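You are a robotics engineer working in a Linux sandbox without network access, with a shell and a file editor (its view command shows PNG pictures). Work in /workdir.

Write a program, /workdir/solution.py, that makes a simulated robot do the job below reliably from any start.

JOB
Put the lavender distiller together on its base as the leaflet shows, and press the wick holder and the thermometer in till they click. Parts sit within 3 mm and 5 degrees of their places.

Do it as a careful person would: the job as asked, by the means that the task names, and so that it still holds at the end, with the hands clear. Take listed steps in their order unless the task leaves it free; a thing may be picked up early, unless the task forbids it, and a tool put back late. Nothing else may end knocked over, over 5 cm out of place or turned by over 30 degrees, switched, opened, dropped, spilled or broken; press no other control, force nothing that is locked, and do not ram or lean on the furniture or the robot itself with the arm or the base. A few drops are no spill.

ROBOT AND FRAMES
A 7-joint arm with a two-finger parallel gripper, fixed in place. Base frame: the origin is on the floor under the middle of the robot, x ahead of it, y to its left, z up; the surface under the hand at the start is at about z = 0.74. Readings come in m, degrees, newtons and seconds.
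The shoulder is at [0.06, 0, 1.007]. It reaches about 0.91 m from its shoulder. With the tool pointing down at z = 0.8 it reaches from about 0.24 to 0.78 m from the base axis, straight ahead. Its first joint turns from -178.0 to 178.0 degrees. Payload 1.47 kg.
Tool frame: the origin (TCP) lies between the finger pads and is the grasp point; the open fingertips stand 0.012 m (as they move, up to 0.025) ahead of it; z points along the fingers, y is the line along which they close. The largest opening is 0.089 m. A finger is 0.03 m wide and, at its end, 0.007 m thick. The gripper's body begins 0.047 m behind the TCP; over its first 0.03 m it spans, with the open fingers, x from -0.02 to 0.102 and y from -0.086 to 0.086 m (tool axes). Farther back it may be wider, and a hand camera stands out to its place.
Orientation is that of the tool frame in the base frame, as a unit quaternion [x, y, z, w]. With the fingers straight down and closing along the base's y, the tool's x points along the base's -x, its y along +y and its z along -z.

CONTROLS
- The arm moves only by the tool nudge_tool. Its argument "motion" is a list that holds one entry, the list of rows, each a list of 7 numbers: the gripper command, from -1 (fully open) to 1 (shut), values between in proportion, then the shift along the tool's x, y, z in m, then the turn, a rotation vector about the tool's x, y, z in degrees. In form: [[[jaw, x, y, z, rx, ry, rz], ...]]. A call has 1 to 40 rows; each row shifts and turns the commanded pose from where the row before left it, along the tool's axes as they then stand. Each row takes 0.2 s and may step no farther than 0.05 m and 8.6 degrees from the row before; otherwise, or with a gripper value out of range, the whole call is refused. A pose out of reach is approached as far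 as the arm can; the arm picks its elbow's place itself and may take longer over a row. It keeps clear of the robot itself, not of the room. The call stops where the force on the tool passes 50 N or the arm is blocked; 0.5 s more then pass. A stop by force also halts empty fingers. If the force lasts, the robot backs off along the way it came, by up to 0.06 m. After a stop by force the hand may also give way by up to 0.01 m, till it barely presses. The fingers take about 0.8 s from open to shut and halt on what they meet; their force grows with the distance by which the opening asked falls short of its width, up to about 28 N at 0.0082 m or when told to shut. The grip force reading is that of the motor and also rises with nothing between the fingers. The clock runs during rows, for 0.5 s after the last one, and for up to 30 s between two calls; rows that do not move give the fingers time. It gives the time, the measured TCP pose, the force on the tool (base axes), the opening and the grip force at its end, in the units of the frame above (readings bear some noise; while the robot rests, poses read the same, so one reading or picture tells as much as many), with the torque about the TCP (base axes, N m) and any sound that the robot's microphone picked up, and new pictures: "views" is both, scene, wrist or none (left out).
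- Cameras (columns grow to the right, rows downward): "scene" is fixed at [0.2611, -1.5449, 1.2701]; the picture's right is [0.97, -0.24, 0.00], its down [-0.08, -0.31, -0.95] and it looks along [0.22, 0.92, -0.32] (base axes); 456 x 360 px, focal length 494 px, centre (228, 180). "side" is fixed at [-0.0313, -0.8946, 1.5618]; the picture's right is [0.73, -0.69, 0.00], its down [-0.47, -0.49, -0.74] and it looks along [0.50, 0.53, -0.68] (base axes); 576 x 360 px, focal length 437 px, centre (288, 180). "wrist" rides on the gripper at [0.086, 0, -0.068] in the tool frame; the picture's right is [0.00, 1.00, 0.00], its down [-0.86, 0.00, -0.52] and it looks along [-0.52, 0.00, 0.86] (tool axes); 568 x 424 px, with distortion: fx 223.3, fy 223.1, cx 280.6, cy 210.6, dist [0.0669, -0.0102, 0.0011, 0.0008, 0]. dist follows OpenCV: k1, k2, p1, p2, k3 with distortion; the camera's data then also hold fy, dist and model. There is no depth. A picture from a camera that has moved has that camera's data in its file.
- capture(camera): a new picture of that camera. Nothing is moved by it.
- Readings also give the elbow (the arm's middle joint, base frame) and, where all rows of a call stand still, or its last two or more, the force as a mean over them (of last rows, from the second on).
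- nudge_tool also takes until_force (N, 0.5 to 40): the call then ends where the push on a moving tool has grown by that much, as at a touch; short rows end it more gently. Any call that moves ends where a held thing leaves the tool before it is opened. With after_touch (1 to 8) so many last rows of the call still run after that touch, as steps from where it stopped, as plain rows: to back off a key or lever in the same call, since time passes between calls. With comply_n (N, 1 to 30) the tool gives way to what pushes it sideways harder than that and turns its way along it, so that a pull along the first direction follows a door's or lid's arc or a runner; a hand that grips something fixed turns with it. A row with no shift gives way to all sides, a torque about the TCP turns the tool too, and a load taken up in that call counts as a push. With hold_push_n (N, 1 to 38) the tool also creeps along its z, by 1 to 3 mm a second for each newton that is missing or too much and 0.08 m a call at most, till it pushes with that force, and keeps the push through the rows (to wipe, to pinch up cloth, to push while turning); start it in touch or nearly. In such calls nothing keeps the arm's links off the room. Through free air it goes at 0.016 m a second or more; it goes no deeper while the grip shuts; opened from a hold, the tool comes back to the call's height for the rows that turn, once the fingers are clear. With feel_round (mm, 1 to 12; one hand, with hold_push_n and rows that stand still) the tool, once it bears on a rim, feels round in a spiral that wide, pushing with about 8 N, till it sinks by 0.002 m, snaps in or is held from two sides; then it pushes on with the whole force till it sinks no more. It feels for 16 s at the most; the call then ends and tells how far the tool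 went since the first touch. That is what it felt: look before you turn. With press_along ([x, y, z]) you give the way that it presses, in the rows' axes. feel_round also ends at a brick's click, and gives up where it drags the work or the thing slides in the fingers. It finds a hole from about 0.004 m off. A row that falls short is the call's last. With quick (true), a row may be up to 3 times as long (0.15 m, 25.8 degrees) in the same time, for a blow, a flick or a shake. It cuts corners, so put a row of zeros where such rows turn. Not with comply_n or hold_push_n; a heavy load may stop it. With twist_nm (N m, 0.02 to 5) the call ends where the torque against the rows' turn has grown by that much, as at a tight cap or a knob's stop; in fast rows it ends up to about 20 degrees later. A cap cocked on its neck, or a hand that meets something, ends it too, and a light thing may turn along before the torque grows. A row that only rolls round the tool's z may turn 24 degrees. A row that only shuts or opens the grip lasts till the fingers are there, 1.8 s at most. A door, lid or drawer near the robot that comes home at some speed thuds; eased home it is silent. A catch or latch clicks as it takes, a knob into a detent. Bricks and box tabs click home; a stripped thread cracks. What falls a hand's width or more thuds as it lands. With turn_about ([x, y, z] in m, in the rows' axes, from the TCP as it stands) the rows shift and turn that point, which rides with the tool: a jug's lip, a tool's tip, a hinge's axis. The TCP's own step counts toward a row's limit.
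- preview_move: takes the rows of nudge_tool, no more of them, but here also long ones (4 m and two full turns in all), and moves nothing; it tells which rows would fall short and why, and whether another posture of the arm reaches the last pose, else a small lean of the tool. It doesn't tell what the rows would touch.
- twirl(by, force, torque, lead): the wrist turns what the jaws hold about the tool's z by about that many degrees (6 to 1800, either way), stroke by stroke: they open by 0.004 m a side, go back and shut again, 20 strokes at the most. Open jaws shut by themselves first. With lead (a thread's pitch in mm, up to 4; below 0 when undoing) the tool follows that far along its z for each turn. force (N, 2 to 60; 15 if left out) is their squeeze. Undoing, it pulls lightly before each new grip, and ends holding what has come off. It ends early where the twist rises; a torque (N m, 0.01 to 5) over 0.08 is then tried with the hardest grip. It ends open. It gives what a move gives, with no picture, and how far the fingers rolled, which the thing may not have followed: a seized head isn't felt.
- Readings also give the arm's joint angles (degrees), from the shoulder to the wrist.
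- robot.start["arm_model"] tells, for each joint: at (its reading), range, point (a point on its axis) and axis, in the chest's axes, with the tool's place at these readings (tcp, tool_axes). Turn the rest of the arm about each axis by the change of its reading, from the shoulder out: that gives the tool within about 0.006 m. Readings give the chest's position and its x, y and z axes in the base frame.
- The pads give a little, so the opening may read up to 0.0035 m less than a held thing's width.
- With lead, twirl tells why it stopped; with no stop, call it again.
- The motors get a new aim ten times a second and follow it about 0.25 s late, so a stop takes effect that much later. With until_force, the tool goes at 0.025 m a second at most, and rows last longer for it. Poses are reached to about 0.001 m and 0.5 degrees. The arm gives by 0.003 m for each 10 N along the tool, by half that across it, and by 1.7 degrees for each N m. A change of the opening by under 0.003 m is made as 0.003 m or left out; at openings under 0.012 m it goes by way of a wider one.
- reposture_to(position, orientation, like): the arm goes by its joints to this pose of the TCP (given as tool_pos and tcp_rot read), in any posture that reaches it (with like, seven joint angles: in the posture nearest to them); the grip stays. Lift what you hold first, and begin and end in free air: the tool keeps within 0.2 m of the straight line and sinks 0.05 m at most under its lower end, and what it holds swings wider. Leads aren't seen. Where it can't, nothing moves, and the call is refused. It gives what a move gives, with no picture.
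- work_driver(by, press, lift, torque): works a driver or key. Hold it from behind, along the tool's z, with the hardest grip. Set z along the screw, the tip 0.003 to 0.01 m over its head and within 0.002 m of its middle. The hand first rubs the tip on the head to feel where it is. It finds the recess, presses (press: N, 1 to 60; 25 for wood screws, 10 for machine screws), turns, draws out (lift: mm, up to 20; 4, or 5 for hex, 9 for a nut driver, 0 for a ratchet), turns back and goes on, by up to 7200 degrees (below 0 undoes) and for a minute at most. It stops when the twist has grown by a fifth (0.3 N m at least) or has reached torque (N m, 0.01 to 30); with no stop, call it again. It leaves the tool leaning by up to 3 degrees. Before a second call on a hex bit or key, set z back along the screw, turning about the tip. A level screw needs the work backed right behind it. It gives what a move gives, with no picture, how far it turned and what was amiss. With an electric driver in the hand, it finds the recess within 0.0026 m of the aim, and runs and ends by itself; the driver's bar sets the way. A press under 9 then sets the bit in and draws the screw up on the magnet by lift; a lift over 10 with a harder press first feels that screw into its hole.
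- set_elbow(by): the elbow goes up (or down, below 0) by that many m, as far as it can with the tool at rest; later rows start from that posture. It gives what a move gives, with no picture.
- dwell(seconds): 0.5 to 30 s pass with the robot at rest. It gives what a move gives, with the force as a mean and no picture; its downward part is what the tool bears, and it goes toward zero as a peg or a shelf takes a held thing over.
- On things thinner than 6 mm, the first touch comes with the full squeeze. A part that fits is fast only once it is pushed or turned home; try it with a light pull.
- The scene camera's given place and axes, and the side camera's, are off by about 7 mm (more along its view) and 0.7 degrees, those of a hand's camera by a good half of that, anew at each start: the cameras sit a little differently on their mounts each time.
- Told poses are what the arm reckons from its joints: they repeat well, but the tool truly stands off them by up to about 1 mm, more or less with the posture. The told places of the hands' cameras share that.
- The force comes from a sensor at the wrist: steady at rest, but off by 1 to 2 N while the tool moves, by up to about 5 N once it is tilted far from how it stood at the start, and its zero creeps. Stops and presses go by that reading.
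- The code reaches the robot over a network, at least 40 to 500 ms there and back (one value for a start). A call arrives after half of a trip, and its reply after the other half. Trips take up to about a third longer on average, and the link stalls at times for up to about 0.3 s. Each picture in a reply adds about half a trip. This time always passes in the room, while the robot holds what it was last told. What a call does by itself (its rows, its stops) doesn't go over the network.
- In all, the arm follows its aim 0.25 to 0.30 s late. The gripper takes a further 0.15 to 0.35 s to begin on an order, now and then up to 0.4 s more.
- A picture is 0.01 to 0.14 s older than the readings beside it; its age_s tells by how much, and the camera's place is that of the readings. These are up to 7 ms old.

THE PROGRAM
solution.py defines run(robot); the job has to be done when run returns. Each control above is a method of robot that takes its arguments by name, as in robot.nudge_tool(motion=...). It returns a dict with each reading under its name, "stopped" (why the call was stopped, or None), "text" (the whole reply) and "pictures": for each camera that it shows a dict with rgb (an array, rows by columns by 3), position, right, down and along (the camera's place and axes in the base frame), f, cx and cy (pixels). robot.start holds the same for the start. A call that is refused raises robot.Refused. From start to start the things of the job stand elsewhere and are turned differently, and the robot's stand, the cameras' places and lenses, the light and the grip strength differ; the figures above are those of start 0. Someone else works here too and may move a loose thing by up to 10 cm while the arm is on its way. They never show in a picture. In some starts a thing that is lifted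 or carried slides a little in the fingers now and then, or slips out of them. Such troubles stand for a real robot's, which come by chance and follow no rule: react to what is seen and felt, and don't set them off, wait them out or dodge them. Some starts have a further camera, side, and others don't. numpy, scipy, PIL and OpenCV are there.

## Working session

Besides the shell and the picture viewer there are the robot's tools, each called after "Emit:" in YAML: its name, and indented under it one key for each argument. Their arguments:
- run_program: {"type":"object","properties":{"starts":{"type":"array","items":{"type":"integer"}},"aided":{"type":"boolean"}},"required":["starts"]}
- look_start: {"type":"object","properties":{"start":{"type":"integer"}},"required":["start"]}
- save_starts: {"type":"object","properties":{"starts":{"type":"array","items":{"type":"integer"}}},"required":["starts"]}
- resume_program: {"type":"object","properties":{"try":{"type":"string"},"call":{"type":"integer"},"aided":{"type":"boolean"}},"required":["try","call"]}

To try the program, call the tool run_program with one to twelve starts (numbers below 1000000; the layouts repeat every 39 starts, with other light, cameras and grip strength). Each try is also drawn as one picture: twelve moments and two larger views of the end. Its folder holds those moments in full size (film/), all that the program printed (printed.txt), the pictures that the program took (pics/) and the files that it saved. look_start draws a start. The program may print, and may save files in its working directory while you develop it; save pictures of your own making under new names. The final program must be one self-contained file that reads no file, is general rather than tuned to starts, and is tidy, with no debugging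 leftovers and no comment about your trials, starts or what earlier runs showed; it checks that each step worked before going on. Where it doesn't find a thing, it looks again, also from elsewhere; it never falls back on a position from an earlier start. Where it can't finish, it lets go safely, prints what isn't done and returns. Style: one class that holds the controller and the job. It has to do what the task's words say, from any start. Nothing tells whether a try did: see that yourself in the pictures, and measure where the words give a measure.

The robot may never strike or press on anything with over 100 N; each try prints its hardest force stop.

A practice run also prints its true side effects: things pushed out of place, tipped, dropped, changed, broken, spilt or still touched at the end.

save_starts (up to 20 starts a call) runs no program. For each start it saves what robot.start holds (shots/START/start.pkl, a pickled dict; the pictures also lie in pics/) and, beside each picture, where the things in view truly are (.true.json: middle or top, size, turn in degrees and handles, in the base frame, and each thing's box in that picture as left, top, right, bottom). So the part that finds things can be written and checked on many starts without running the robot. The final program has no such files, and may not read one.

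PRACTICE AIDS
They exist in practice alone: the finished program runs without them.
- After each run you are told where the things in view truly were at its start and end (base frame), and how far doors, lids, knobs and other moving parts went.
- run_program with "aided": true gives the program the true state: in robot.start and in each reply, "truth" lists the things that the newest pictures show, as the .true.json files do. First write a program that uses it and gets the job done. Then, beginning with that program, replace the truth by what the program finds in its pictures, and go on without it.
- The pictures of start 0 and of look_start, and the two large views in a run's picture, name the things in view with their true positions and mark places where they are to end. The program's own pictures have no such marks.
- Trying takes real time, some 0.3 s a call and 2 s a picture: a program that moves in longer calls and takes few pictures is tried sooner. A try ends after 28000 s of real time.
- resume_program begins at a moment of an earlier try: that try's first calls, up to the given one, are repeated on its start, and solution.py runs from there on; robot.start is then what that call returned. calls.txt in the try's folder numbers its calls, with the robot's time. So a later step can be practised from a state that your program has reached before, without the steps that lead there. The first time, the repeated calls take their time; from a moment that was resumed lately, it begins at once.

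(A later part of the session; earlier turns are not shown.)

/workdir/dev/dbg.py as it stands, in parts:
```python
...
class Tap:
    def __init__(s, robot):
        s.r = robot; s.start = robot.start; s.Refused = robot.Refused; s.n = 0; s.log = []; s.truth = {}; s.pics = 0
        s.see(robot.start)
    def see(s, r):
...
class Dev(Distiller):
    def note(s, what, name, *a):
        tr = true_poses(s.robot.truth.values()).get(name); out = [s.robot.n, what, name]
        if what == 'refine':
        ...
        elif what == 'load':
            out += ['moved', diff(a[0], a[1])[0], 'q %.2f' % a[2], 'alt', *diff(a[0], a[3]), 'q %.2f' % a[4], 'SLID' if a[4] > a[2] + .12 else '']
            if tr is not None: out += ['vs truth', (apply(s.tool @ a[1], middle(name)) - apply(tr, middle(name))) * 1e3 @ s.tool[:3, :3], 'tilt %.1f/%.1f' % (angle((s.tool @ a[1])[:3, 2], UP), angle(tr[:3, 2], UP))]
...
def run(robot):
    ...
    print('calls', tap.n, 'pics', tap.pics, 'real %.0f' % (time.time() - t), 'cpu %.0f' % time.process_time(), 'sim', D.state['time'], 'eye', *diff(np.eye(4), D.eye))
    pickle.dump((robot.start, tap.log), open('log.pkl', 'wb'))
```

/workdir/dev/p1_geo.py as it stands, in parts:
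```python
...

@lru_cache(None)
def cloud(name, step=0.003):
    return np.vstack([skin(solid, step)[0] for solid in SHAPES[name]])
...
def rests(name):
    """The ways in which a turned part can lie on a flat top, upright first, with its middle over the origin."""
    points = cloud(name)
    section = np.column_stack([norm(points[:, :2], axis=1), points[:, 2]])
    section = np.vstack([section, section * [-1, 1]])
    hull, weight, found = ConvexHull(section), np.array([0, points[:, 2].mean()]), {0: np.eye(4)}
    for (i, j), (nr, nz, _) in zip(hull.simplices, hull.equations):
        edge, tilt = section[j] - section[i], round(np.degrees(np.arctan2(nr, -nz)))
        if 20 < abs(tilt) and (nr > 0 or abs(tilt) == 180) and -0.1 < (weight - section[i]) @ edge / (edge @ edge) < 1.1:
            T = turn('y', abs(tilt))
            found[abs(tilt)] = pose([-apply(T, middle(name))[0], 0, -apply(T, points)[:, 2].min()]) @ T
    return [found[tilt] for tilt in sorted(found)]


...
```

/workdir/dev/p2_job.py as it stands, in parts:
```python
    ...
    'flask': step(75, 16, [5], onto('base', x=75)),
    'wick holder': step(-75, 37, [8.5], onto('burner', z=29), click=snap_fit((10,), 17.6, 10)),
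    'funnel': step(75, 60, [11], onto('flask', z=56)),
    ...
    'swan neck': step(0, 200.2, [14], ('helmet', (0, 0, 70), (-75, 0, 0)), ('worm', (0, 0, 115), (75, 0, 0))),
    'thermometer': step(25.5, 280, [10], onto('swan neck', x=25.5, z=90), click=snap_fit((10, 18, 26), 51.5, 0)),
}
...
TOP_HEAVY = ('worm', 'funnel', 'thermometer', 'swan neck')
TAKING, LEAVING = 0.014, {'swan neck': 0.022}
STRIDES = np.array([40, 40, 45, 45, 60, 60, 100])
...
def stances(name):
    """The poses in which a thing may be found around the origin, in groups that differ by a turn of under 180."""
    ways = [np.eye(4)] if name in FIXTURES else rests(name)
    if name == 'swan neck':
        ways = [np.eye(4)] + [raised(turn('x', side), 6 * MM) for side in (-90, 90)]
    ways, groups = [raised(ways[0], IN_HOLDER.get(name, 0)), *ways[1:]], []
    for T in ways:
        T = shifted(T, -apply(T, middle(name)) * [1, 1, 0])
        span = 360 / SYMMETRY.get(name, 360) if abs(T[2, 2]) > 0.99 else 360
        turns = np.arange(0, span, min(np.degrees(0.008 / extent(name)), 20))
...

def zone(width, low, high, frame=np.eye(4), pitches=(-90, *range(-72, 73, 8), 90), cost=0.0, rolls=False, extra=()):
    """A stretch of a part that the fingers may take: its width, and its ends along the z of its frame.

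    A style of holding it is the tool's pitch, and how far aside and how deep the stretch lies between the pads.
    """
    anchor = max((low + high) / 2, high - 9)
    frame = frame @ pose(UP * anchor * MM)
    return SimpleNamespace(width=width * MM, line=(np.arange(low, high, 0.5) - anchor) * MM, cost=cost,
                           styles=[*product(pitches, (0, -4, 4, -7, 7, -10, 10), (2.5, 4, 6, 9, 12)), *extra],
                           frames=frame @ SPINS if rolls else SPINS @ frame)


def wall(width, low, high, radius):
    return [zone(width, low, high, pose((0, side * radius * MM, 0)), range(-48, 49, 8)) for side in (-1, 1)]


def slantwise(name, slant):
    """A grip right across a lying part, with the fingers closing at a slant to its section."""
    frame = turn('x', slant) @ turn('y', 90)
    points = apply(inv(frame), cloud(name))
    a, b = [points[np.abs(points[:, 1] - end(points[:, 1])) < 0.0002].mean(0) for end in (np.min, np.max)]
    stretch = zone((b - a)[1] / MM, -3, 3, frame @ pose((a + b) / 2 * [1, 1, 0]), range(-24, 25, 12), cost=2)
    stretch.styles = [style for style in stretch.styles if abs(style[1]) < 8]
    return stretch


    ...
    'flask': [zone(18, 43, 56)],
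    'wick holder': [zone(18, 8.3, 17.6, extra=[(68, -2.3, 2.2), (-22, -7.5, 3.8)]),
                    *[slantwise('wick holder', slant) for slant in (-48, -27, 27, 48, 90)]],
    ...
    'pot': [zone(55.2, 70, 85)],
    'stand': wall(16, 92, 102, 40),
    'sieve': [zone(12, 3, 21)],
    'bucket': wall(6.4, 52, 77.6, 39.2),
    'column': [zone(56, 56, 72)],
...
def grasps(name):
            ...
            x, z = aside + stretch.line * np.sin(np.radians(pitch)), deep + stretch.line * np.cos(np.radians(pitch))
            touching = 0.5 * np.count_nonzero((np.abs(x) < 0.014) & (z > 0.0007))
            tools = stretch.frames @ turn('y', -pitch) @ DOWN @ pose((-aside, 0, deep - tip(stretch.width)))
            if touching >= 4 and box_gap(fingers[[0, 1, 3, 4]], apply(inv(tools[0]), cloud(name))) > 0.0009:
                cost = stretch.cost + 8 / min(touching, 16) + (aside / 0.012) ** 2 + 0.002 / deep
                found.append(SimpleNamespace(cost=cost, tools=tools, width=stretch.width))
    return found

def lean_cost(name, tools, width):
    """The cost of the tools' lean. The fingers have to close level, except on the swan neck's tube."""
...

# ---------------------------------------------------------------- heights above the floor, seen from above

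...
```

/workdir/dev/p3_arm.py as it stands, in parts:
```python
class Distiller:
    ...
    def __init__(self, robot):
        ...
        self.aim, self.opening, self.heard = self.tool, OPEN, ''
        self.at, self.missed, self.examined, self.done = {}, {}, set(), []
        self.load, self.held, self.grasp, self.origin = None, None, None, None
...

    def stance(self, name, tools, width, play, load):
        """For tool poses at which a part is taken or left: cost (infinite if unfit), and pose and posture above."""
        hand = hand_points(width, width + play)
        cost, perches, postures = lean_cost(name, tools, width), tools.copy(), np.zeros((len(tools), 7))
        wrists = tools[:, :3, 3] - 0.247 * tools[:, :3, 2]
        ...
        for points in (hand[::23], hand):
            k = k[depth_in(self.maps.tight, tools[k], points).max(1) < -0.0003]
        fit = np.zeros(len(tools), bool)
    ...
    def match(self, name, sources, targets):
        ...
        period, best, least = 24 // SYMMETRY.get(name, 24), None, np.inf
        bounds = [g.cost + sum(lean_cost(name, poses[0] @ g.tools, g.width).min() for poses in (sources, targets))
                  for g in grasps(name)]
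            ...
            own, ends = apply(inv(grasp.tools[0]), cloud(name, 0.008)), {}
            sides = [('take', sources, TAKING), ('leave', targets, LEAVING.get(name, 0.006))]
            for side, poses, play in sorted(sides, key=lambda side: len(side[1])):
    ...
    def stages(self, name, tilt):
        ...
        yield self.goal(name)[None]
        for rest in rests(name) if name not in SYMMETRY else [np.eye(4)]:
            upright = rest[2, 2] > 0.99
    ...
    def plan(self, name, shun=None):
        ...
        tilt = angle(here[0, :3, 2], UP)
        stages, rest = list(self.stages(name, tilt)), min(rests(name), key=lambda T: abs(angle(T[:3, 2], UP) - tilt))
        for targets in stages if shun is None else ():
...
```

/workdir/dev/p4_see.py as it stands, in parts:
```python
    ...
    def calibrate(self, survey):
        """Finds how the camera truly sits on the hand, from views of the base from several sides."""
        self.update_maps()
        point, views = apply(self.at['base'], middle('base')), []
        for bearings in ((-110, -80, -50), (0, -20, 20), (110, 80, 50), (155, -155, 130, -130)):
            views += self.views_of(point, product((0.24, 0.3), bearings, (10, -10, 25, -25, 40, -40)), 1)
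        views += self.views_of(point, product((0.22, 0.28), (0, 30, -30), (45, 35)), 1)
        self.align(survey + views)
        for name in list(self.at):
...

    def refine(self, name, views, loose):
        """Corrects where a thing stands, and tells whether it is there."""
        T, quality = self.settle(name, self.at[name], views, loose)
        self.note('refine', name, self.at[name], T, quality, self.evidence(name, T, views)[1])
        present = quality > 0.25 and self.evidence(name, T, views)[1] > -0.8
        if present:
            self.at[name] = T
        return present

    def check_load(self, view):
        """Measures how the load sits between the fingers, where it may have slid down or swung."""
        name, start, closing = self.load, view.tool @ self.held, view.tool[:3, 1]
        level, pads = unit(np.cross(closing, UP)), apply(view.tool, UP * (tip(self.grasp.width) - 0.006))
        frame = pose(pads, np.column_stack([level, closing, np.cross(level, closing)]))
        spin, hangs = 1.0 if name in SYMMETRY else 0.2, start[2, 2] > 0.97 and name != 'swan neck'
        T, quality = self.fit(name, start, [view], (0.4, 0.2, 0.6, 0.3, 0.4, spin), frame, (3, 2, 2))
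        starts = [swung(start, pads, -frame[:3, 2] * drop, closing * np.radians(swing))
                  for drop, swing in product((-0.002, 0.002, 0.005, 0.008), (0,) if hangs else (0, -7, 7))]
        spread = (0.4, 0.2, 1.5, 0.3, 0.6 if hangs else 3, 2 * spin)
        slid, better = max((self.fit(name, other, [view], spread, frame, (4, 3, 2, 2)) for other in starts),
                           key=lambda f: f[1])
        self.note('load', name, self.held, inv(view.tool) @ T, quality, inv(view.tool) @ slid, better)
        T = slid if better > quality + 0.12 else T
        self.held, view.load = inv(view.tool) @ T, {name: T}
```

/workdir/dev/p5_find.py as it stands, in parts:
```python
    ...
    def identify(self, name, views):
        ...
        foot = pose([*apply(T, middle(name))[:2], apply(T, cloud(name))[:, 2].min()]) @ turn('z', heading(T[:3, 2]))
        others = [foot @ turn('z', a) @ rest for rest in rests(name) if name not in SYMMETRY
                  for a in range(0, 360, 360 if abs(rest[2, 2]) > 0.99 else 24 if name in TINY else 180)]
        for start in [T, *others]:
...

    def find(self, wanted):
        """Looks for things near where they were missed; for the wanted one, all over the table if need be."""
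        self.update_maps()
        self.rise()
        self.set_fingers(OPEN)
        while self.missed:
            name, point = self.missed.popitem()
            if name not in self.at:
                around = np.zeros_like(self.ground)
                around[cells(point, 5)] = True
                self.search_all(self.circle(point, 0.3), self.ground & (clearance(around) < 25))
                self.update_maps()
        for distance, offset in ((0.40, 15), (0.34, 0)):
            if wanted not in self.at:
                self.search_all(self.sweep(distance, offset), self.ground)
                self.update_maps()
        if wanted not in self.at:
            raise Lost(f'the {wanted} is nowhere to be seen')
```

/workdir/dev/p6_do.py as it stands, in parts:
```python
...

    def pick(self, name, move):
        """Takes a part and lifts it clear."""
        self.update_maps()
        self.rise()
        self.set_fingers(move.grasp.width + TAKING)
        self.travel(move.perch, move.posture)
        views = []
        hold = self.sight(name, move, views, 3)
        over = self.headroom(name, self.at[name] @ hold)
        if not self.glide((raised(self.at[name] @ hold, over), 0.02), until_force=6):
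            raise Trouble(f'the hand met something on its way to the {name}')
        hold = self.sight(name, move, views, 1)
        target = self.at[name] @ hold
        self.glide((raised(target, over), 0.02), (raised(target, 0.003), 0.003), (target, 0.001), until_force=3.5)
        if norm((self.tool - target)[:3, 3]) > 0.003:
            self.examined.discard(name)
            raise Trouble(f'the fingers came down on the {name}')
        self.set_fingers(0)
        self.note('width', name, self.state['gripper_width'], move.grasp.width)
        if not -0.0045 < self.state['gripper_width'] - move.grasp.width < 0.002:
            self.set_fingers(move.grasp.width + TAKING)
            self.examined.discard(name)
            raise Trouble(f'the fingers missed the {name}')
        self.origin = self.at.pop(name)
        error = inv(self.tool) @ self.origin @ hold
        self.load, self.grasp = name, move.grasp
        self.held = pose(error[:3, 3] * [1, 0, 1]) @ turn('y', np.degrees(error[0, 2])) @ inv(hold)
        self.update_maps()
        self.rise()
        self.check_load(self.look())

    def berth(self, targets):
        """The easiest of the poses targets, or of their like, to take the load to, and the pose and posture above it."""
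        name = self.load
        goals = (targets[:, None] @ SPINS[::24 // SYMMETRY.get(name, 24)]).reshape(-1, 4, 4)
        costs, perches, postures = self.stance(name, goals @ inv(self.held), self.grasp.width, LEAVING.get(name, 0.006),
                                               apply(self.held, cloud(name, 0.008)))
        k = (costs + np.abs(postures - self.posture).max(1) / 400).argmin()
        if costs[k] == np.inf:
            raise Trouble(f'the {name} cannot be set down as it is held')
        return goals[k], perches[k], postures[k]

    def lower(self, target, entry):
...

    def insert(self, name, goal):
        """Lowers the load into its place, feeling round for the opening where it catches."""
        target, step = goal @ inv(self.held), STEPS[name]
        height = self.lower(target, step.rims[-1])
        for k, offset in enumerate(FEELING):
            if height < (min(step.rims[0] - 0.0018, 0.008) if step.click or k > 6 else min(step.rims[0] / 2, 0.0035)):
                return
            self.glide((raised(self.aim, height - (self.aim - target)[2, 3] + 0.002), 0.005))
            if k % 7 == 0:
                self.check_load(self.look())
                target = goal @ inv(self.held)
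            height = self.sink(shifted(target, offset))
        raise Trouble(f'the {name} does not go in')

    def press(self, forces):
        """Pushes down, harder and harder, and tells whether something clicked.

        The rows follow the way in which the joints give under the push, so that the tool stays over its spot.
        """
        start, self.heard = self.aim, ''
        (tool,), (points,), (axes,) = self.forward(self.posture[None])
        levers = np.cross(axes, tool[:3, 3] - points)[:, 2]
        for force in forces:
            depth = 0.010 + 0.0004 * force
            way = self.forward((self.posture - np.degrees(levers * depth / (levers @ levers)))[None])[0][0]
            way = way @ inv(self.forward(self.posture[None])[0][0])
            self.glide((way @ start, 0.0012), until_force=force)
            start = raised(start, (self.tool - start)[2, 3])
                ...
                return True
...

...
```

View /tmp/o.png

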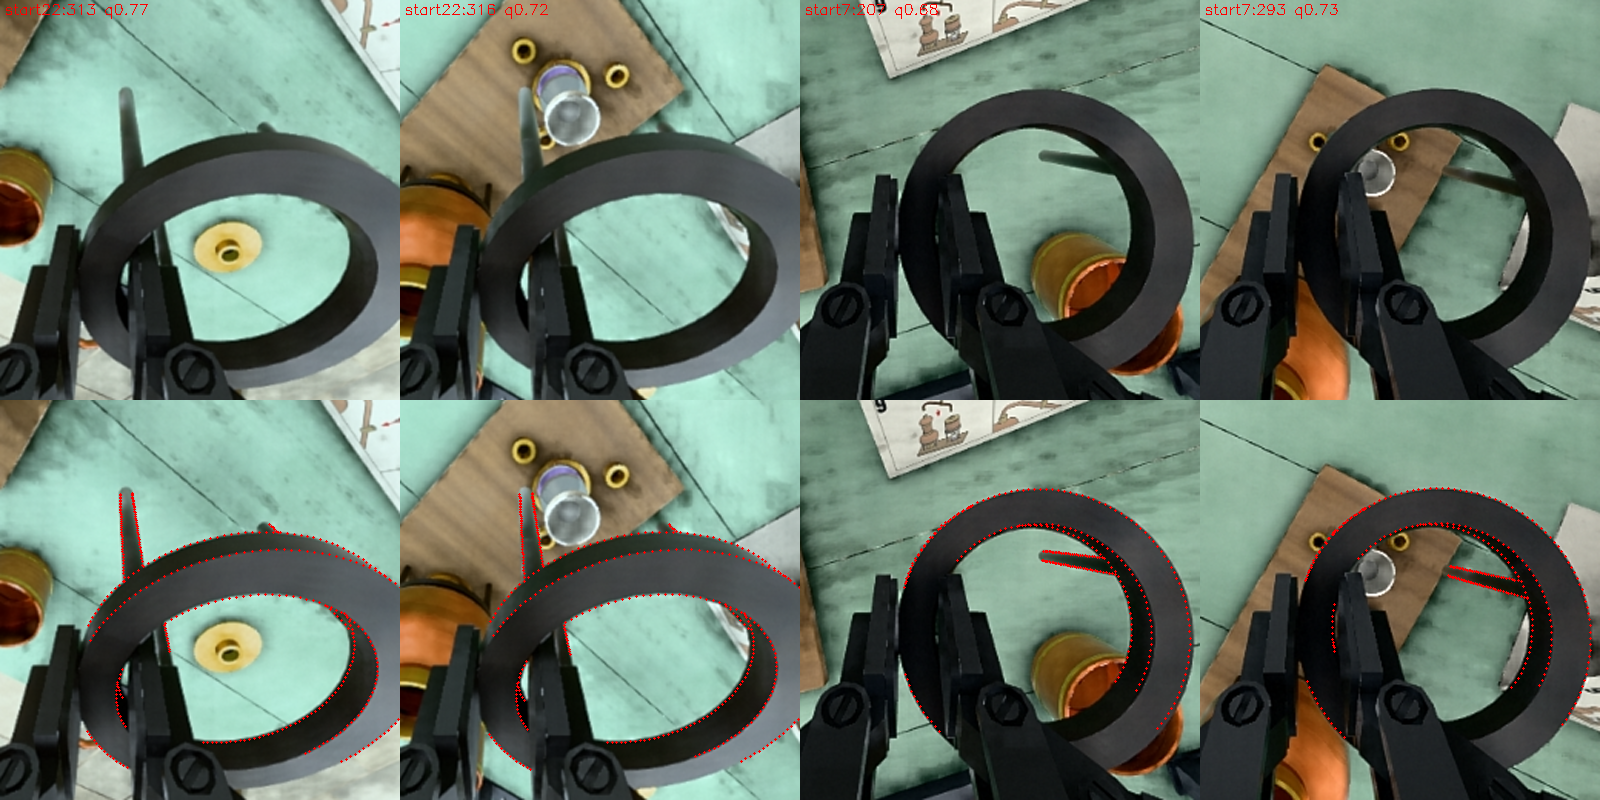

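```bash
cd /workdir/dev && python3 t_tr.py 014_start7 595 613 thermo | cut -c1-170; grep "^59[0-9]\|^60[0-9]" ../runs/014_start7/notes.txt | cut -c1-170; cat ../runs/014_start*/notes.txt | grep refine | awk '$1>41' | sed 's/^[0-9]* refine \(.*\) moved.* q \([0-9.]*\) e \([-0-9.]*\).*/\1:\2:\3/' | python3 -c "
import sys,collections
d=collections.defaultdict(list)
for l in sys.stdin: n,q,e=l.strip().split(':'); d[n].append(q[1:]+'/'+e)
for n in d: print(n,' '.join(d[n]))"
```

```text
595 captur None None None None None [([0.58, 0.542, 1.075], 'rel', [580.0, 542.0, 1075.0], 0, -34.0)]  
596 nudge_ 1038.9 [0.5751, 0.5386, 1.0866] 0.0125 28.2 [1.3, -0.3, -2.1] [([0.58, 0.543, 1.059], 'rel', [5.0, 4.0, -28.0], 0, -34.0)]  
597 nudge_ 1041.4 [0.5749, 0.5378, 1.0813] 0.0125 28.1 [1.3, -0.5, -1.0] [([0.58, 0.542, 1.053], 'rel', [5.0, 4.0, -28.0], 0, -34.0)]  stopped in row 9: the force on the 
598 nudge_ 1042.3 [0.5745, 0.538, 1.0832] 0.0125 27.2 [1.4, -0.2, -2.2] [([0.58, 0.543, 1.055], 'rel', [5.0, 5.0, -28.0], 0, -34.0)]  
599 captur None None None None None [([0.58, 0.543, 1.055], 'rel', [5.0, 5.0, -28.0], 0, -34.0)]  
600 nudge_ 1044.7 [0.5749, 0.5378, 1.0815] 0.0125 27.9 [1.7, -0.4, -1.2] [([0.58, 0.542, 1.054], 'rel', [5.0, 4.0, -27.0], 1, -34.0)]  stopped in row 6: the force on the 
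601 nudge_ 1045.6 [0.5745, 0.5378, 1.0833] 0.0125 28.0 [1.4, -0.2, -2.0] [([0.58, 0.542, 1.055], 'rel', [5.0, 4.0, -28.0], 1, -34.0)]  
602 nudge_ 1047.5 [0.5758, 0.5377, 1.0813] 0.0125 27.9 [1.5, -0.4, -1.3] [([0.581, 0.543, 1.053], 'rel', [5.0, 5.0, -28.0], 0, -34.0)]  stopped in row 6: the force on the
603 nudge_ 1048.4 [0.5758, 0.538, 1.0832] 0.0125 28.0 [1.5, -0.5, -2.2] [([0.581, 0.542, 1.055], 'rel', [5.0, 4.0, -28.0], 0, -34.0)]  
604 nudge_ 1050.2 [0.5752, 0.5388, 1.0813] 0.0125 28.0 [1.7, -0.9, -0.8] [([0.581, 0.543, 1.053], 'rel', [6.0, 4.0, -28.0], 0, -34.0)]  stopped in row 6: the force on the
605 nudge_ 1051.1 [0.5753, 0.5385, 1.0832] 0.0125 28.0 [1.4, -0.5, -1.8] [([0.581, 0.543, 1.055], 'rel', [6.0, 5.0, -28.0], 0, -34.0)]  
606 nudge_ 1053.2 [0.574, 0.5383, 1.0813] 0.0125 28.1 [1.7, -0.3, -1.2] [([0.58, 0.543, 1.053], 'rel', [6.0, 5.0, -28.0], 1, -34.0)]  stopped in row 7: the force on the t
607 nudge_ 1054.1 [0.5739, 0.5387, 1.0826] 0.0125 28.1 [1.9, -0.3, -1.7] [([0.58, 0.543, 1.055], 'rel', [6.0, 4.0, -28.0], 0, -34.0)]  
608 nudge_ 1056.1 [0.5741, 0.5377, 1.0807] 0.0125 27.6 [2.4, 0.1, -0.6] [([0.58, 0.542, 1.053], 'rel', [6.0, 4.0, -28.0], 0, -34.0)]  stopped in row 7: the force on the t
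609 nudge_ 1059.2 [0.5731, 0.5377, 1.0785] 0.0125 28.0 [3.8, 1.4, 7.7] [([0.579, 0.542, 1.051], 'rel', [6.0, 4.0, -28.0], 0, -34.0)]  
610 nudge_ 1060.5 [0.5733, 0.538, 1.0785] 0.0125 28.0 [2.5, 0.4, -0.9] [([0.579, 0.542, 1.051], 'rel', [6.0, 4.0, -28.0], 0, -34.0)]  
611 nudge_ 1064.2 [0.5727, 0.5367, 1.074] 0.0125 27.6 [4.1, 1.8, 8.9] [([0.578, 0.541, 1.046], 'rel', [5.0, 4.0, -28.0], 0, -34.0)] snap 
612 nudge_ 1065.8 [0.573, 0.5376, 1.0741] 0.0125 27.7 [2.9, -0.1, -0.9] [([0.579, 0.542, 1.046], 'rel', [6.0, 4.0, -28.0], 0, -34.0)]  
613 nudge_ 1067.0 [0.5729, 0.5376, 1.074] 0.018 0.1 [1.6, -0.5, -1.9] [([0.58, 0.542, 1.046], 'rel', [7.0, 4.0, -28.0], 0, -35.0)]  
591 load thermometer moved [-0.2 -0.   0. ] q 0.54 alt [-1.4 -0.   1.4] [ 0.  -0.5  0. ] q 0.64  vs truth [-0.4 -0.  -0.1] tilt 0.3/0.0
595 load thermometer moved [-0.1  0.  -0.1] q 0.63 alt [-1.4 -0.   1.5] [ 0.  -0.4  0. ] q 0.63  vs truth [-1.   0.   0.2] tilt 0.3/0.0
595 refine base moved [-0.1  0.2 -0. ] [0.  0.  0.1] q 0.63 e 0.2 vs truth [-0.8 -0.5 -0.8]
595 refine swan neck moved [-0.1  0.1  0. ] [0.  0.1 0.1] q 0.77 e 2.7 vs truth [-1.5 -0.6 -0.6]
597 sink thermometer [ 0.1 -0.2  8.2] [1.3, -0.5, -1.0] [0.15, 0.02, 0.12]
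599 load thermometer moved [-0.  -0.   0.2] q 0.60 alt [-2.8  0.   3.9] [ 0.  -0.3  0. ] q 0.69  vs truth [-0.9  0.  -0.8] tilt 0.4/0.0
600 sink thermometer [ 0.2 -0.1  8.3] [1.7, -0.4, -1.2] [0.15, 0.08, 0.14]
602 sink thermometer [-0.  -0.4  8.1] [1.5, -0.4, -1.3] [0.15, 0.07, 0.12]
604 sink thermometer [ 0.2 -0.2  8.1] [1.7, -0.9, -0.8] [0.15, 0.14, 0.16]
606 sink thermometer [ 0.1 -0.5  8.1] [1.7, -0.3, -1.2] [0.17, 0.06, 0.13]
608 sink thermometer [0.6 0.1 7.5] [2.4, 0.1, -0.6] [0.17, 0.06, 0.13]
609 press thermometer 10 [-0.4  0.1  0. ]  z 1.0785 [3.8, 1.4, 7.7] true z [[0.777, 0.8], [1.025, 1.077]]
worm .71/2.6 .67/2.8 .63/2.7 .72/2.7 .66/3.1 .66/2.8 .49/2.9 .44/2.1 .80/2.5 .78/2.8 .63/2.8 .71/1.9 .89/1.8
burner .74/2.7 .74/2.9 .73/2.4 .80/2.9 .82/2.4 .87/3.1
base .78/0.4 .76/0.2 .78/0.5 .77/0.3 .74/0.2 .76/0.0 .70/-0.1 .73/0.0 .74/0.0 .72/0.0 .77/0.0 .79/0.1 .73/0.0 .80/0.5 .78/0.2 .80/0.4 .85/0.4 .77/0.1 .82/0.1 .80/0.1 .67/0.1 .73/0.1 .84/0.1 .82/-0.0 .84/0.1 .78/0.1 .81/0.1 .87/0.2 .84/0.2 .77/0.1 .63/0.2
flask .76/2.6 .63/2.6 .68/1.6 .80/1.7 .78/2.8 .75/2.8 .81/1.5 .91/0.9
wick holder .60/2.0 .54/1.6 .47/1.4 .54/1.8 .53/2.1 .52/2.1 .62/1.7 .59/1.5 .55/1.2 .72/1.6 .62/1.5 .61/1.2 .77/1.6 .61/1.5 .60/1.1 .61/1.6 .62/1.5 .62/1.2 .70/1.3 .67/1.6 .55/1.3 .56/0.8 .57/1.4 .57/1.4 .51/1.5 .73/1.4 .74/1.3 .70/0.9 .75/1.0
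funnel .79/2.3 .75/1.7 .74/1.9 .90/1.9 .85/2.1 .81/1.7
pot .74/2.7 .71/2.7 .70/2.9 .58/2.4 .68/2.4 .77/2.9 .78/2.7 .75/2.9 .81/2.5 .76/2.6
stand .78/2.4 .77/2.6 .72/3.0 .78/0.8 .82/2.8 .77/2.9 .69/2.8 .72/2.8 .67/2.9 .20/1.6 .64/3.0 .81/3.0 .72/3.0 .19/1.7 .66/3.0 .83/3.2 .76/3.1 .32/2.7 .80/-0.0
sieve .71/2.3 .70/2.2 .45/1.2 .73/2.2 .67/2.2 .56/0.8
bucket .66/2.8 .66/2.2 .67/2.2 .92/2.3 .78/3.1 .79/3.0 .62/2.9 .86/2.9
column .61/1.7 .63/2.2 .60/2.9 .72/1.1 .54/2.3 .70/1.9 .68/2.3 .38/2.9 .68/1.4 .58/2.4
basket .63/2.8 .63/2.6 .57/1.4 .72/2.6 .69/2.5 .54/1.0
lid .84/3.0 .81/3.1 .61/3.0 .89/3.3 .40/0.1 .10/-1.7 .89/3.3 .83/3.3 .82/3.3 .78/3.4
helmet .77/2.7 .75/2.8 .57/3.0 .80/2.8 .76/2.9 .66/3.0 .69/2.9
swan neck .90/2.7 .85/2.7 .75/2.4 .90/2.6 .89/2.7 .81/3.1 .77/2.7
thermometer .95/2.7 .93/2.9 .91/3.0
```

```bash
cd /workdir/dev
cp /tmp/ed.py ed.py
python3 - <<'E'
exec(open('ed.py').read())
# ---------------- rests
sub('p1_geo.py','''    """The ways in which a turned part can lie on a flat top, upright first, with its middle over the origin."""
    points = cloud(name)
    section = np.column_stack([norm(points[:, :2], axis=1), points[:, 2]])
    section = np.vstack([section, section * [-1, 1]])
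    hull, weight, found = ConvexHull(section), np.array([0, points[:, 2].mean()]), {0: np.eye(4)}
    for (i, j), (nr, nz, _) in zip(hull.simplices, hull.equations):
        edge, tilt = section[j] - section[i], round(np.degrees(np.arctan2(nr, -nz)))
        if 20 < abs(tilt) and (nr > 0 or abs(tilt) == 180) and -0.1 < (weight - section[i]) @ edge / (edge @ edge) < 1.1:
            T = turn('y', abs(tilt))
            found[abs(tilt)] = pose([-apply(T, middle(name))[0], 0, -apply(T, points)[:, 2].min()]) @ T
    return [found[tilt] for tilt in sorted(found)]
''','''    """The ways in which a part can lie on a flat top, upright first."""
    points = cloud(name)
    section = np.column_stack([norm(points[:, :2], axis=1), points[:, 2]])
    section = np.vstack([section, section * [-1, 1]])
    hull, weight, tilts = ConvexHull(section), np.array([0, points[:, 2].mean()]), {0}
    for (i, j), (nr, nz, _) in zip(hull.simplices, hull.equations):
        edge, tilt = section[j] - section[i], abs(round(np.degrees(np.arctan2(nr, -nz))))
        if tilt > 20 and (nr > 0 or tilt == 180) and -0.1 < (weight - section[i]) @ edge / (edge @ edge) < 1.1:
            tilts.add(tilt)
    ways = {'stand': [np.eye(4), turn('y', 77) @ turn('z', -30), turn('y', 180)],
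            'swan neck': [np.eye(4), turn('x', 88), turn('x', -88)]}.get(name, [turn('y', a) for a in sorted(tilts)])
    return [grounded(name, T) for T in ways]
''')
sub('p1_geo.py','''@lru_cache(None)
def rests(name):''','''def grounded(name, T):
    """The pose T, shifted so that the thing has its middle over the origin and its lowest point at no height."""
    return shifted(T, [*-apply(T, middle(name))[:2], -apply(T, cloud(name))[:, 2].min()])


@lru_cache(None)
def rests(name):''')
sub('p2_job.py','''    ways = [np.eye(4)] if name in FIXTURES else rests(name)
    if name == 'swan neck':
        ways = [np.eye(4)] + [raised(turn('x', side), 6 * MM) for side in (-90, 90)]
    ways, groups = [raised(ways[0], IN_HOLDER.get(name, 0)), *ways[1:]], []
    for T in ways:
        T = shifted(T, -apply(T, middle(name)) * [1, 1, 0])
''','''    ways, groups = [grounded(name, np.eye(4))] if name in FIXTURES else rests(name), []
    for T in (raised(ways[0], IN_HOLDER.get(name, 0)), *ways[1:]):
''')
sub('p2_job.py',"click=snap_fit((10,), 17.6, 10))","click=snap_fit((), 17.6, 10))")
sub('p2_job.py',"step(25.5, 280, [10], onto('swan neck', x=25.5, z=90), click=snap_fit((10, 18, 26), 51.5, 0))","step(25.5, 280.5, [10], onto('swan neck', x=25.5, z=90), click=snap_fit((18, 26), 51.5, 0))")
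sub('p2_job.py',"TAKING, LEAVING = 0.014, {'swan neck': 0.022}","TAKING, LEAVING = 0.014, 0.006")
s=open('p2_job.py').read(); i=s.index('def zone('); j=s.index('def slantwise')
s=s[:i]+'''def zone(width, low, high, frame=np.eye(4), pitches=(-90, *range(-72, 73, 8), 90), cost=0.0, rolls=False, extra=()):
    """A stretch of a part that the fingers may take: its width, and its ends along the z of its frame.

    A style of holding it is the tool's pitch, and how far aside and how deep the stretch lies between the pads.
    """
    anchor = max((low + high) / 2, high - 9)
    frame = frame @ pose(UP * anchor * MM)
    return SimpleNamespace(width=width * MM, line=(np.arange(low, high, 0.5) - anchor) * MM, cost=cost,
                           styles=[*product(pitches, (0, -4, 4, -7, 7, -10, 10), (2.5, 4, 6, 9, 12, 18)), *extra],
                           frames=frame @ SPINS if rolls else SPINS @ frame)


def wall(inner, outer, low, high):
    """Grips across the rim of a hollow part. The inner finger bears with both its edges, evenly about the axis."""
    for side, pitch, under in product((-1, 1), range(-40, 41, 8), (6, 12, 18)):
        cos, sin, _ = polar(1, abs(pitch))
        front, back = -max(under - (high - low), 0) * sin / cos, -(under * sin + 30) / cos
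        width = outer - np.sqrt(inner ** 2 - ((front - back) / 2) ** 2)
        ahead, below = (front + back) / 2 + 15 * cos, min((high - low) / 2, 9) - under - 15 * sin
        style = pitch, np.sign(pitch) * (ahead * cos - below * sin), -(ahead * sin + below * cos)
        if under + 30 * sin < 34 * cos:
            yield zone(width, low, high, pose((0, side * (outer - width / 2) * MM, 0)), (), extra=[style])


'''+s[j:]
open('p2_job.py','w').write(s)
sub('p2_job.py',"'stand': wall(16, 92, 102, 40),","'stand': [*wall(35.1, 47.6, 92, 102)],")
sub('p2_job.py',"'bucket': wall(6.4, 52, 77.6, 39.2),","'bucket': [*wall(38.7, 41.6, 30, 77.6)],")
sub('p2_job.py',"[zone(18, 8.3, 17.6, extra=","[zone(18, 8.3, 17.6, extra=")
sub('p2_job.py','''            touching = 0.5 * np.count_nonzero((np.abs(x) < 0.014) & (z > 0.0007))
''','''            z = z[(np.abs(x) < 0.014) & (z > 0.0007)]
''')
sub('p2_job.py','''            if touching >= 4 and box_gap''','''            if len(z) >= 8 and box_gap''')
sub('p2_job.py','''                cost = stretch.cost + 8 / min(touching, 16) + (aside / 0.012) ** 2 + 0.002 / deep
                found.append(SimpleNamespace(cost=cost, tools=tools, width=stretch.width))''','''                cost = stretch.cost + 16 / min(len(z), 32) + (aside / 0.012) ** 2 + 0.003 / deep
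                found.append(SimpleNamespace(cost=cost, tools=tools, width=stretch.width, depth=z.max()))''')
s=open('p2_job.py').read(); i=s.index('def lean_cost('); j=s.index('# ---------------------------------------------------------------- heights')
s=s[:i]+'''def lean_cost(name, tools, opening):
    """The cost of the tools' lean. The fingers have to close level, except on the swan neck's tube."""
    lean, slope = np.degrees(np.arccos(np.clip(-tools[:, 2, 2], -1, 1))), np.abs(tools[:, 2, 1])
    lowest = tools[:, 2, 3] + tools[:, 2, 2] * tip(opening) - np.abs(tools[:, 2, :2]) @ [0.015, opening / 2 + 0.007]
    fit = (slope < 0.14) | (name == 'swan neck')
    return np.where(fit & (lean < 75) & (lowest > TABLE), (lean / 30) ** 2 + slope ** 2, np.inf)


def gate(name, tool):
    """The pose through which the hand comes to a grip and leaves it: fingers under a tube go in along themselves."""
    return tool @ pose(UP * -0.028 * (name == 'swan neck' and abs(tool[2, 1]) > 0.14))


'''+s[j:]
open('p2_job.py','w').write(s)

# ---------------- planning
sub('p3_arm.py',"def stance(self, name, tools, width, play, load):","def stance(self, name, tools, width, play, load, margin=0.0003):")
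sub('p3_arm.py',"lean_cost(name, tools, width), tools.copy()","lean_cost(name, tools, width + play), tools.copy()")
sub('p3_arm.py',".max(1) < -0.0003]",".max(1) < -margin]")
sub('p3_arm.py',"lean_cost(name, poses[0] @ g.tools, g.width).min()","lean_cost(name, poses[0] @ g.tools, g.width + LEAVING).min()")
sub('p3_arm.py',"LEAVING.get(name, 0.006)","LEAVING")
sub('p3_arm.py',"for rest in rests(name) if name not in SYMMETRY else [np.eye(4)]:","for rest in rests(name):")
sub('p3_arm.py',"stages, rest = list(self.stages(name, tilt)), min(rests(name), key=lambda T: abs(angle(T[:3, 2], UP) - tilt))","stages, rest = list(self.stages(name, tilt)), grounded(name, here[0])")
sub('p3_arm.py',"self.at, self.missed, self.examined, self.done = {}, {}, set(), []","self.at, self.missed, self.examined, self.done = {}, {}, set(), {}")
sub('p6_do.py','''        costs, perches, postures = self.stance(name, goals @ inv(self.held), self.grasp.width, LEAVING.get(name, 0.006),
                                               apply(self.held, cloud(name, 0.008)))
''','''        for margin in (0.0003, -0.003, -0.008):
            costs, perches, postures = self.stance(name, goals @ inv(self.held), self.grasp.width, LEAVING,
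                                                   apply(self.held, cloud(name, 0.008)), margin)
            k = (costs + np.abs(postures - self.posture).max(1) / 400).argmin()
            if costs[k] < np.inf:
                return goals[k], perches[k], postures[k]
        raise Trouble(f'the {name} cannot be set down as it is held')
''')
sub('p6_do.py','''        k = (costs + np.abs(postures - self.posture).max(1) / 400).argmin()
        if costs[k] == np.inf:
            raise Trouble(f'the {name} cannot be set down as it is held')
        return goals[k], perches[k], postures[k]
''','')
# ---------------- seeing
method('p4_see.py','refine','''
    def refine(self, name, views, loose):
        """Corrects where a thing stands, and tells whether it is there."""
        T, quality = self.settle(name, self.at[name], views, loose)
        self.note('refine', name, self.at[name], T, quality, self.evidence(name, T, views)[1])
        present = quality > (0.48 if name == 'base' else 0.31) and self.evidence(name, T, views)[1] > -0.8
        if present:
            self.at[name] = T
        return present
''')
method('p4_see.py','check_load','''
    def check_load(self, view):
        """Measures how the load sits between the fingers, where it may have slid down or swung. Gives the slide."""
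        name, start, closing = self.load, view.tool @ self.held, view.tool[:3, 1]
        level, pads = unit(np.cross(closing, UP)), apply(view.tool, UP * (tip(self.grasp.width) - self.grasp.depth / 2))
        frame = pose(pads, np.column_stack([level, closing, np.cross(level, closing)]))
        if name in ('stand', 'bucket'):
            spread, axis = (1.5, 0.7, 1.5, 1, 1, 4), frame[:3, 2]
        elif name == 'swan neck':
            spread, axis = (2, 0.4, 2, 2, 3, 1.5), closing
        else:
            hangs = start[2, 2] > 0.97
            spread, axis = (0.4, 0.2, 1.5, 0.3, 0.6 if hangs else 3, 0.4), closing * (not hangs)
        T, quality = self.fit(name, start, [view], np.minimum(spread, (0.4, 0.2, 0.6, 0.3, 0.4, 1)), frame, (3, 2, 2))
        drops, swings = (-0.001, 0.002) if quality > 0.6 else np.arange(-0.002, 0.015, 0.003), (0, -5, 5)
        starts = [swung(start, pads, -frame[:3, 2] * drop, axis * np.radians(swing))
                  for drop, swing in product(drops, swings if axis.any() else (0,))]
        reaches = (6, 4, 3, 2, 2) if spread[0] > 1 else (4, 3, 2, 2)
        slid, better = max((self.fit(name, other, [view], spread, frame, reaches) for other in starts), key=lambda f: f[1])
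        self.note('load', name, self.held, inv(view.tool) @ T, quality, inv(view.tool) @ slid, better, self.grasp)
        T = slid if better > quality + (0.03 if spread[0] > 1 else 0.12) else T
        self.held, view.load = inv(view.tool) @ T, {name: T}
        return (apply(T, apply(inv(start), pads)) - pads) @ view.tool[:3, 2]
''')
# ---------------- finding
sub('p5_find.py','''        others = [foot @ turn('z', a) @ rest for rest in rests(name) if name not in SYMMETRY
''','''        others = [foot @ turn('z', a) @ rest for rest in rests(name) if name not in SYMMETRY
''')
method('p5_find.py','find','''
    def find(self, wanted):
        """Looks for things near where they were missed; for the wanted one and the base, all over the table."""
        self.update_maps()
        self.rise()
        self.set_fingers(OPEN)
        base_moved = 'base' not in self.at
        while self.missed:
            name, point = self.missed.popitem()
            if name not in self.at:
                around = np.zeros_like(self.ground)
                around[cells(point, 5)] = True
                views = self.circle(point, 0.45 if name == 'base' else 0.3)
                self.search_all(views, self.ground & (clearance(around) < 25))
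                self.update_maps()
        for name, (distance, offset) in product(('base', wanted), ((0.44, 15), (0.36, 0))):
            if name not in self.at:
                self.search_all(self.sweep(distance, offset), self.ground)
                self.update_maps()
        for name in ('base', wanted):
            if name not in self.at:
                raise Lost(f'the {name} is nowhere to be seen')
        if base_moved:
            self.refine('base', self.circle(apply(self.at['base'], middle('base')), 0.36), 2)
            self.at.update({name: self.at['base'] @ T for name, T in self.done.items()})
''')
# ---------------- doing
method('p6_do.py','sight','''
    def sight(self, name, move, loose):
        """Takes one more look at a part that is to be taken, and gives the tool's pose in the part's frame."""
        view = self.look()
        self.watch(view)
        if not self.refine(name, [view], loose):
            self.lose(name, self.at[name][:3, 3])
            raise Trouble(f'the {name} is not where it was')
        planned = move.source @ move.hold
        hold = min(move.grasp.tools, key=lambda T: norm((self.at[name] @ T - planned)[:3, :3]))
        error = (self.at[name] @ hold - planned)[:3]
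        if norm(error[:, 3]) > 0.006 or norm(error[:, :3]) > 0.3:
            raise Trouble(f'the {name} stands otherwise than it seemed')
        return hold
''')
method('p6_do.py','pick','''
    def pick(self, name, move):
        """Takes a part and lifts it clear."""
        self.update_maps()
        self.rise()
        self.set_fingers(move.grasp.width + TAKING)
        self.travel(move.perch, move.posture)
        hold = self.sight(name, move, 3)
        entry = gate(name, self.at[name] @ hold)
        over = self.headroom(name, entry)
        if not self.glide((raised(self.aim, 0), 1), (raised(entry, over), 0.02), until_force=6):
            raise Trouble(f'the hand met something on its way to the {name}')
        hold = self.sight(name, move, 1)
        target = self.at[name] @ hold
        entry = gate(name, target)
        self.glide((raised(entry, over), 0.02), (raised(entry, 0.003), 0.003), (target, 0.002), until_force=3.5)
        if norm((self.tool - target)[:3, 3]) > 0.003:
            self.examined.discard(name)
            raise Trouble(f'the fingers came down on the {name}')
        self.set_fingers(0)
        self.note('width', name, self.state['gripper_width'], move.grasp.width)
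        if not -0.0045 < self.state['gripper_width'] - move.grasp.width < 0.002:
            self.set_fingers(move.grasp.width + TAKING)
            self.examined.discard(name)
            raise Trouble(f'the fingers missed the {name}')
        self.origin = self.at.pop(name)
        error = inv(self.tool) @ self.origin @ hold
        self.load, self.grasp = name, move.grasp
        self.held = pose(error[:3, 3] * [1, 0, 1]) @ turn('y', np.degrees(error[0, 2])) @ inv(hold)
        self.update_maps()
        self.rise()
        if self.check_load(self.look()) > max(0.003, self.grasp.depth - 0.005):
            raise Trouble(f'the {name} is about to slide out of the fingers')
''')
sub('p6_do.py',"self.glide((raised(self.aim, 0), 1), (raised(entry, over), 0.02), until_force=6)","self.glide((raised(entry, over), 0.02), until_force=6)")
method('p6_do.py','insert','''
    def insert(self, name, goal):
        """Lowers the load into its place, feeling round for the opening where it catches."""
        target, step = goal @ inv(self.held), STEPS[name]
        rim, self.heard = step.rims[0], ''
        height = self.lower(target, step.rims[-1])
        for k, offset in enumerate(FEELING):
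            if step.click and height < rim + 0.001:
                self.press((10,))
                height = self.tool[2, 3] - target[2, 3]
            if height < (rim - 0.003 if step.click else min(rim - 0.0018, 0.008) if k > 6 else min(rim / 2, 0.0035)):
                return
            self.glide((raised(self.aim, height - (self.aim - target)[2, 3] + 0.002), 0.005))
            if k % 7 == 0:
                self.check_load(self.look())
                target = goal @ inv(self.held)
            height = self.sink(shifted(target, offset))
        raise Trouble(f'the {name} does not go in')
''')
method('p6_do.py','press','''
    def press(self, forces):
        """Pushes down, harder and harder, until a click is heard, and tells whether it was.

        The rows lean the way in which the joints give under the push, so that the tool stays over its spot.
        """
        start, posture = self.aim, self.posture
        (tool,), (points,), (axes,) = self.forward(posture[None])
        levers = np.cross(axes, tool[:3, 3] - points)[:, 2]
        for force in forces:
            if not self.clicked:
                half = 0.005 + 0.0002 * force
                way = self.forward((posture - np.degrees(levers * half / (levers @ levers)))[None])[0][0] @ inv(tool)
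                self.glide((raised(way @ start, -half), 0.0012), until_force=force)
                start = raised(start, (self.tool - start)[2, 3])
                self.note('press', self.load, force, (self.tool - start)[:3, 3], self.heard, self.tool[2, 3], self.state['ft_force'])
                self.glide((start, 0.004))
        return self.clicked

    @property
    def clicked(self):
        return 'snap' in self.heard or 'click' in self.heard
''')
sub('p6_do.py','''        self.set_fingers(self.grasp.width + LEAVING.get(name, 0.006))
        self.glide((raised(self.aim, self.headroom(name, self.aim)), 0.006))
''','''        self.set_fingers(self.grasp.width + (TAKING if name == 'swan neck' else LEAVING))
        away = gate(name, self.aim)
        self.glide((away, 0.006), (raised(away, max(self.headroom(name, away), 0)), 0.006))
''')
method('p6_do.py','install','''
    def install(self, name):
        """Leaves the load at its place in the distiller."""
        planned, step = self.goal(name), STEPS[name]
        goal, view = self.approach(planned[None])
        if not (self.refine('base', [view], 0.6) or self.refine('base', [view], 3)):
            self.lose('base', self.at['base'][:3, 3])
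            raise Trouble('the base is not where it was')
        for on in {guide[0] for guide in step.guides} - {'base'}:
            self.refine(on, [view], 0.6)
        goal = self.goal(name) @ inv(planned) @ goal
        self.insert(name, goal)
        if step.click:
            self.press(step.click.pushes)
        views = [self.release(goal)]
        for _ in range(3 if step.click else 0):
            if not self.clicked:
                self.press_home(name)
        views.append(self.step_back())
        self.note('placed', name, goal, *self.fit(name, self.at[name], views, (2, 2, 3, 3, 3, 1), None, (5, 4, 3, 2, 2)))
        if not self.refine(name, views, 1.5):
            self.examine(name)
        if not self.in_place(name):
            raise Trouble(f'the {name} did not stay in its place')
        if step.click and not self.clicked:
            raise Lost(f'the {name} does not click')
        self.done[name] = inv(self.at['base']) @ self.at[name]

    def in_place(self, name):
        """Whether a part stands where it belongs, as far as the pictures can tell."""
        T, goal = self.at[name], self.goal(name)
        off = apply(T, middle(name)) - apply(goal, middle(name))
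        return norm(off[:2]) < 0.0035 and abs(off[2]) < 0.003 and angle(T[:3, 2], goal[:3, 2]) < 5

    def examine(self, name):
        """Looks at a part from three sides, to learn how it rests."""
        self.update_maps()
        if not self.identify(name, self.circle(apply(self.at[name], middle(name)), 0.2)):
            self.lose(name, self.at[name][:3, 3])
            raise Trouble(f'the {name} is not where it seemed to be')
        self.examined.add(name)
''')
sub('p6_do.py','''        return abs(self.sink(target) - 0.003) < 0.0065 and self.press((26, 35))''','''        if abs(self.sink(target) - 0.003) < 0.0065:
            self.press((26, 35))''')
sub('p6_do.py','with the fingertips, and tells whether it clicked."""','with the fingertips."""')
sub('p6_do.py','''            self.update_maps()
            if not self.identify(name, self.circle(apply(self.at[name], middle(name)), 0.2)):
                self.lose(name, self.at[name][:3, 3])
                raise Trouble(f'what looked like the {name} is something else')
            self.examined.add(name)
        part''','''            self.examine(name)
        part''')
sub('dbg.py',"a[4] > a[2] + .12","a[4] > a[2] + (.03 if name in ('stand','bucket','swan neck') else .12)")
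sub('dbg.py',"        tr = true_poses(","        s.robot.notes.append((s.robot.n, what, name, a if what in ('load', 'placed') else None, dict(s.at) if what in ('load','plan','placed') else None))\n        tr = true_poses(")
sub('dbg.py',"s.pics = 0\n","s.pics = 0; s.notes = []\n")
sub('dbg.py',"open('log.pkl', 'wb'))","open('log.pkl', 'wb')); pickle.dump(([n for n in tap.notes if n[4] is not None], D.eye, D.ground), open('notes.pkl', 'wb'))")
sub('t_plan.py',"LEAVING.get(n,.006)","LEAVING")
E
grep -n "LEAVING" p*.py; cat t_dbg.py; export OMP_NUM_THREADS=1; cat > /tmp/q.py <<'E'
exec(open('t_sets.py').read())
for n in STEPS:
    g=sorted(grasps(n),key=lambda g:g.cost); print(n,len(g),[round(angle(T[:3,2],UP)) for T in rests(n)],[(round(x.cost,2),round(x.width*1e3,1),round(x.depth*1e3),int(angle(x.tools[0][:3,2],-UP))) for x in (g[:3] if n not in('stand','bucket') else g[::4])])
E
python3 /tmp/q.py
```

```text
p2_job.py:46:TAKING, LEAVING = 0.014, 0.006
p3_arm.py:185:        bounds = [g.cost + sum(lean_cost(name, poses[0] @ g.tools, g.width + LEAVING).min() for poses in (sources, targets))
p3_arm.py:191:            sides = [('take', sources, TAKING), ('leave', targets, LEAVING)]
p6_do.py:60:            costs, perches, postures = self.stance(name, goals @ inv(self.held), self.grasp.width, LEAVING,
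p6_do.py:136:        self.set_fingers(self.grasp.width + (TAKING if name == 'swan neck' else LEAVING))
import sys,pickle,time
for f in ('p1_geo.py','p2_job.py','p3_arm.py','t_truth.py'): exec(open(f).read())
from lay import truth
WORM={1:(43,),22:(5,),35:(10,)}
def setup(s):
    d=pickle.load(open(f'../shots/{s}/start.pkl','rb')); D=Distiller(SimpleNamespace(start=d))
    th=truth(s); D.at=with_fixtures(true_poses(th.values()))
    if s in WORM:
        T=turn('z',WORM[s][0])@turn('y',90); T[:3,3]=np.array(th['copper worm']['centre'])-T[:3,:3]@[0,0,.0575]; D.at['worm']=T
    if s==38:
        T=turn('z',45)@turn('y',63); T[:3,3]=np.array(th['small funnel']['centre'])-T[:3,:3]@[0,0,.0156]; D.at['funnel']=T
    R=D.at['rack']@turn('z',90); D.at['leaflet']=R@pose((.42,-.25,0))
    if min(norm(apply(D.at['leaflet'],cloud('leaflet',.02))[:,:2]-T[:2,3],axis=1).min() for n,T in D.at.items() if n!='leaflet')<.09: D.at['leaflet']=R@pose((.5,-.25,0))
    pts=apply(R,np.array([[-.1,.74,0],[-.1,-.56,0],[.62,.74,0],[.62,-.56,0]])); i,j=cells(pts,5)
    g=np.zeros(D.ground.shape,np.uint8); cv2.fillConvexPoly(g,cv2.convexHull(np.column_stack([j,i]).astype(np.int32)),1); D.ground=g>0
    return DTraceback (most recent call last):
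  File "/tmp/q.py", line 1, in <module>
    exec(open('t_sets.py').read())
    ~~~~^^^^^^^^^^^^^^^^^^^^^^^^^^
  File "<string>", line 6, in <module>
ModuleNotFoundError: No module named 'lay'
```

```bash
cd /workdir/dev && export OMP_NUM_THREADS=1 PYTHONPATH=/workdir/dev; python3 /tmp/q.py; (python3 t_plan.py 22 19 12 & python3 t_plan.py 38 7 26; wait)
```

```text
Traceback (most recent call last):
  File "/tmp/q.py", line 1, in <module>
    exec(open('t_sets.py').read())
    ~~~~^^^^^^^^^^^^^^^^^^^^^^^^^^
  File "<string>", line 2, in <module>
  File "<string>", line 7, in <module>
ModuleNotFoundError: No module named 'cv2'
Traceback (most recent call last):
  File "/workdir/dev/t_plan.py", line 1, in <module>
    exec(open('t_dbg.py').read())
    ~~~~^^^^^^^^^^^^^^^^^^^^^^^^^
  File "<string>", line 2, in <module>
  File "<string>", line 7, in <module>
ModuleNotFoundError: No module named 'cv2'
Traceback (most recent call last):
  File "/workdir/dev/t_plan.py", line 1, in <module>
    exec(open('t_dbg.py').read())
    ~~~~^^^^^^^^^^^^^^^^^^^^^^^^^
  File "<string>", line 2, in <module>
  File "<string>", line 7, in <module>
ModuleNotFoundError: No module named 'cv2'
```

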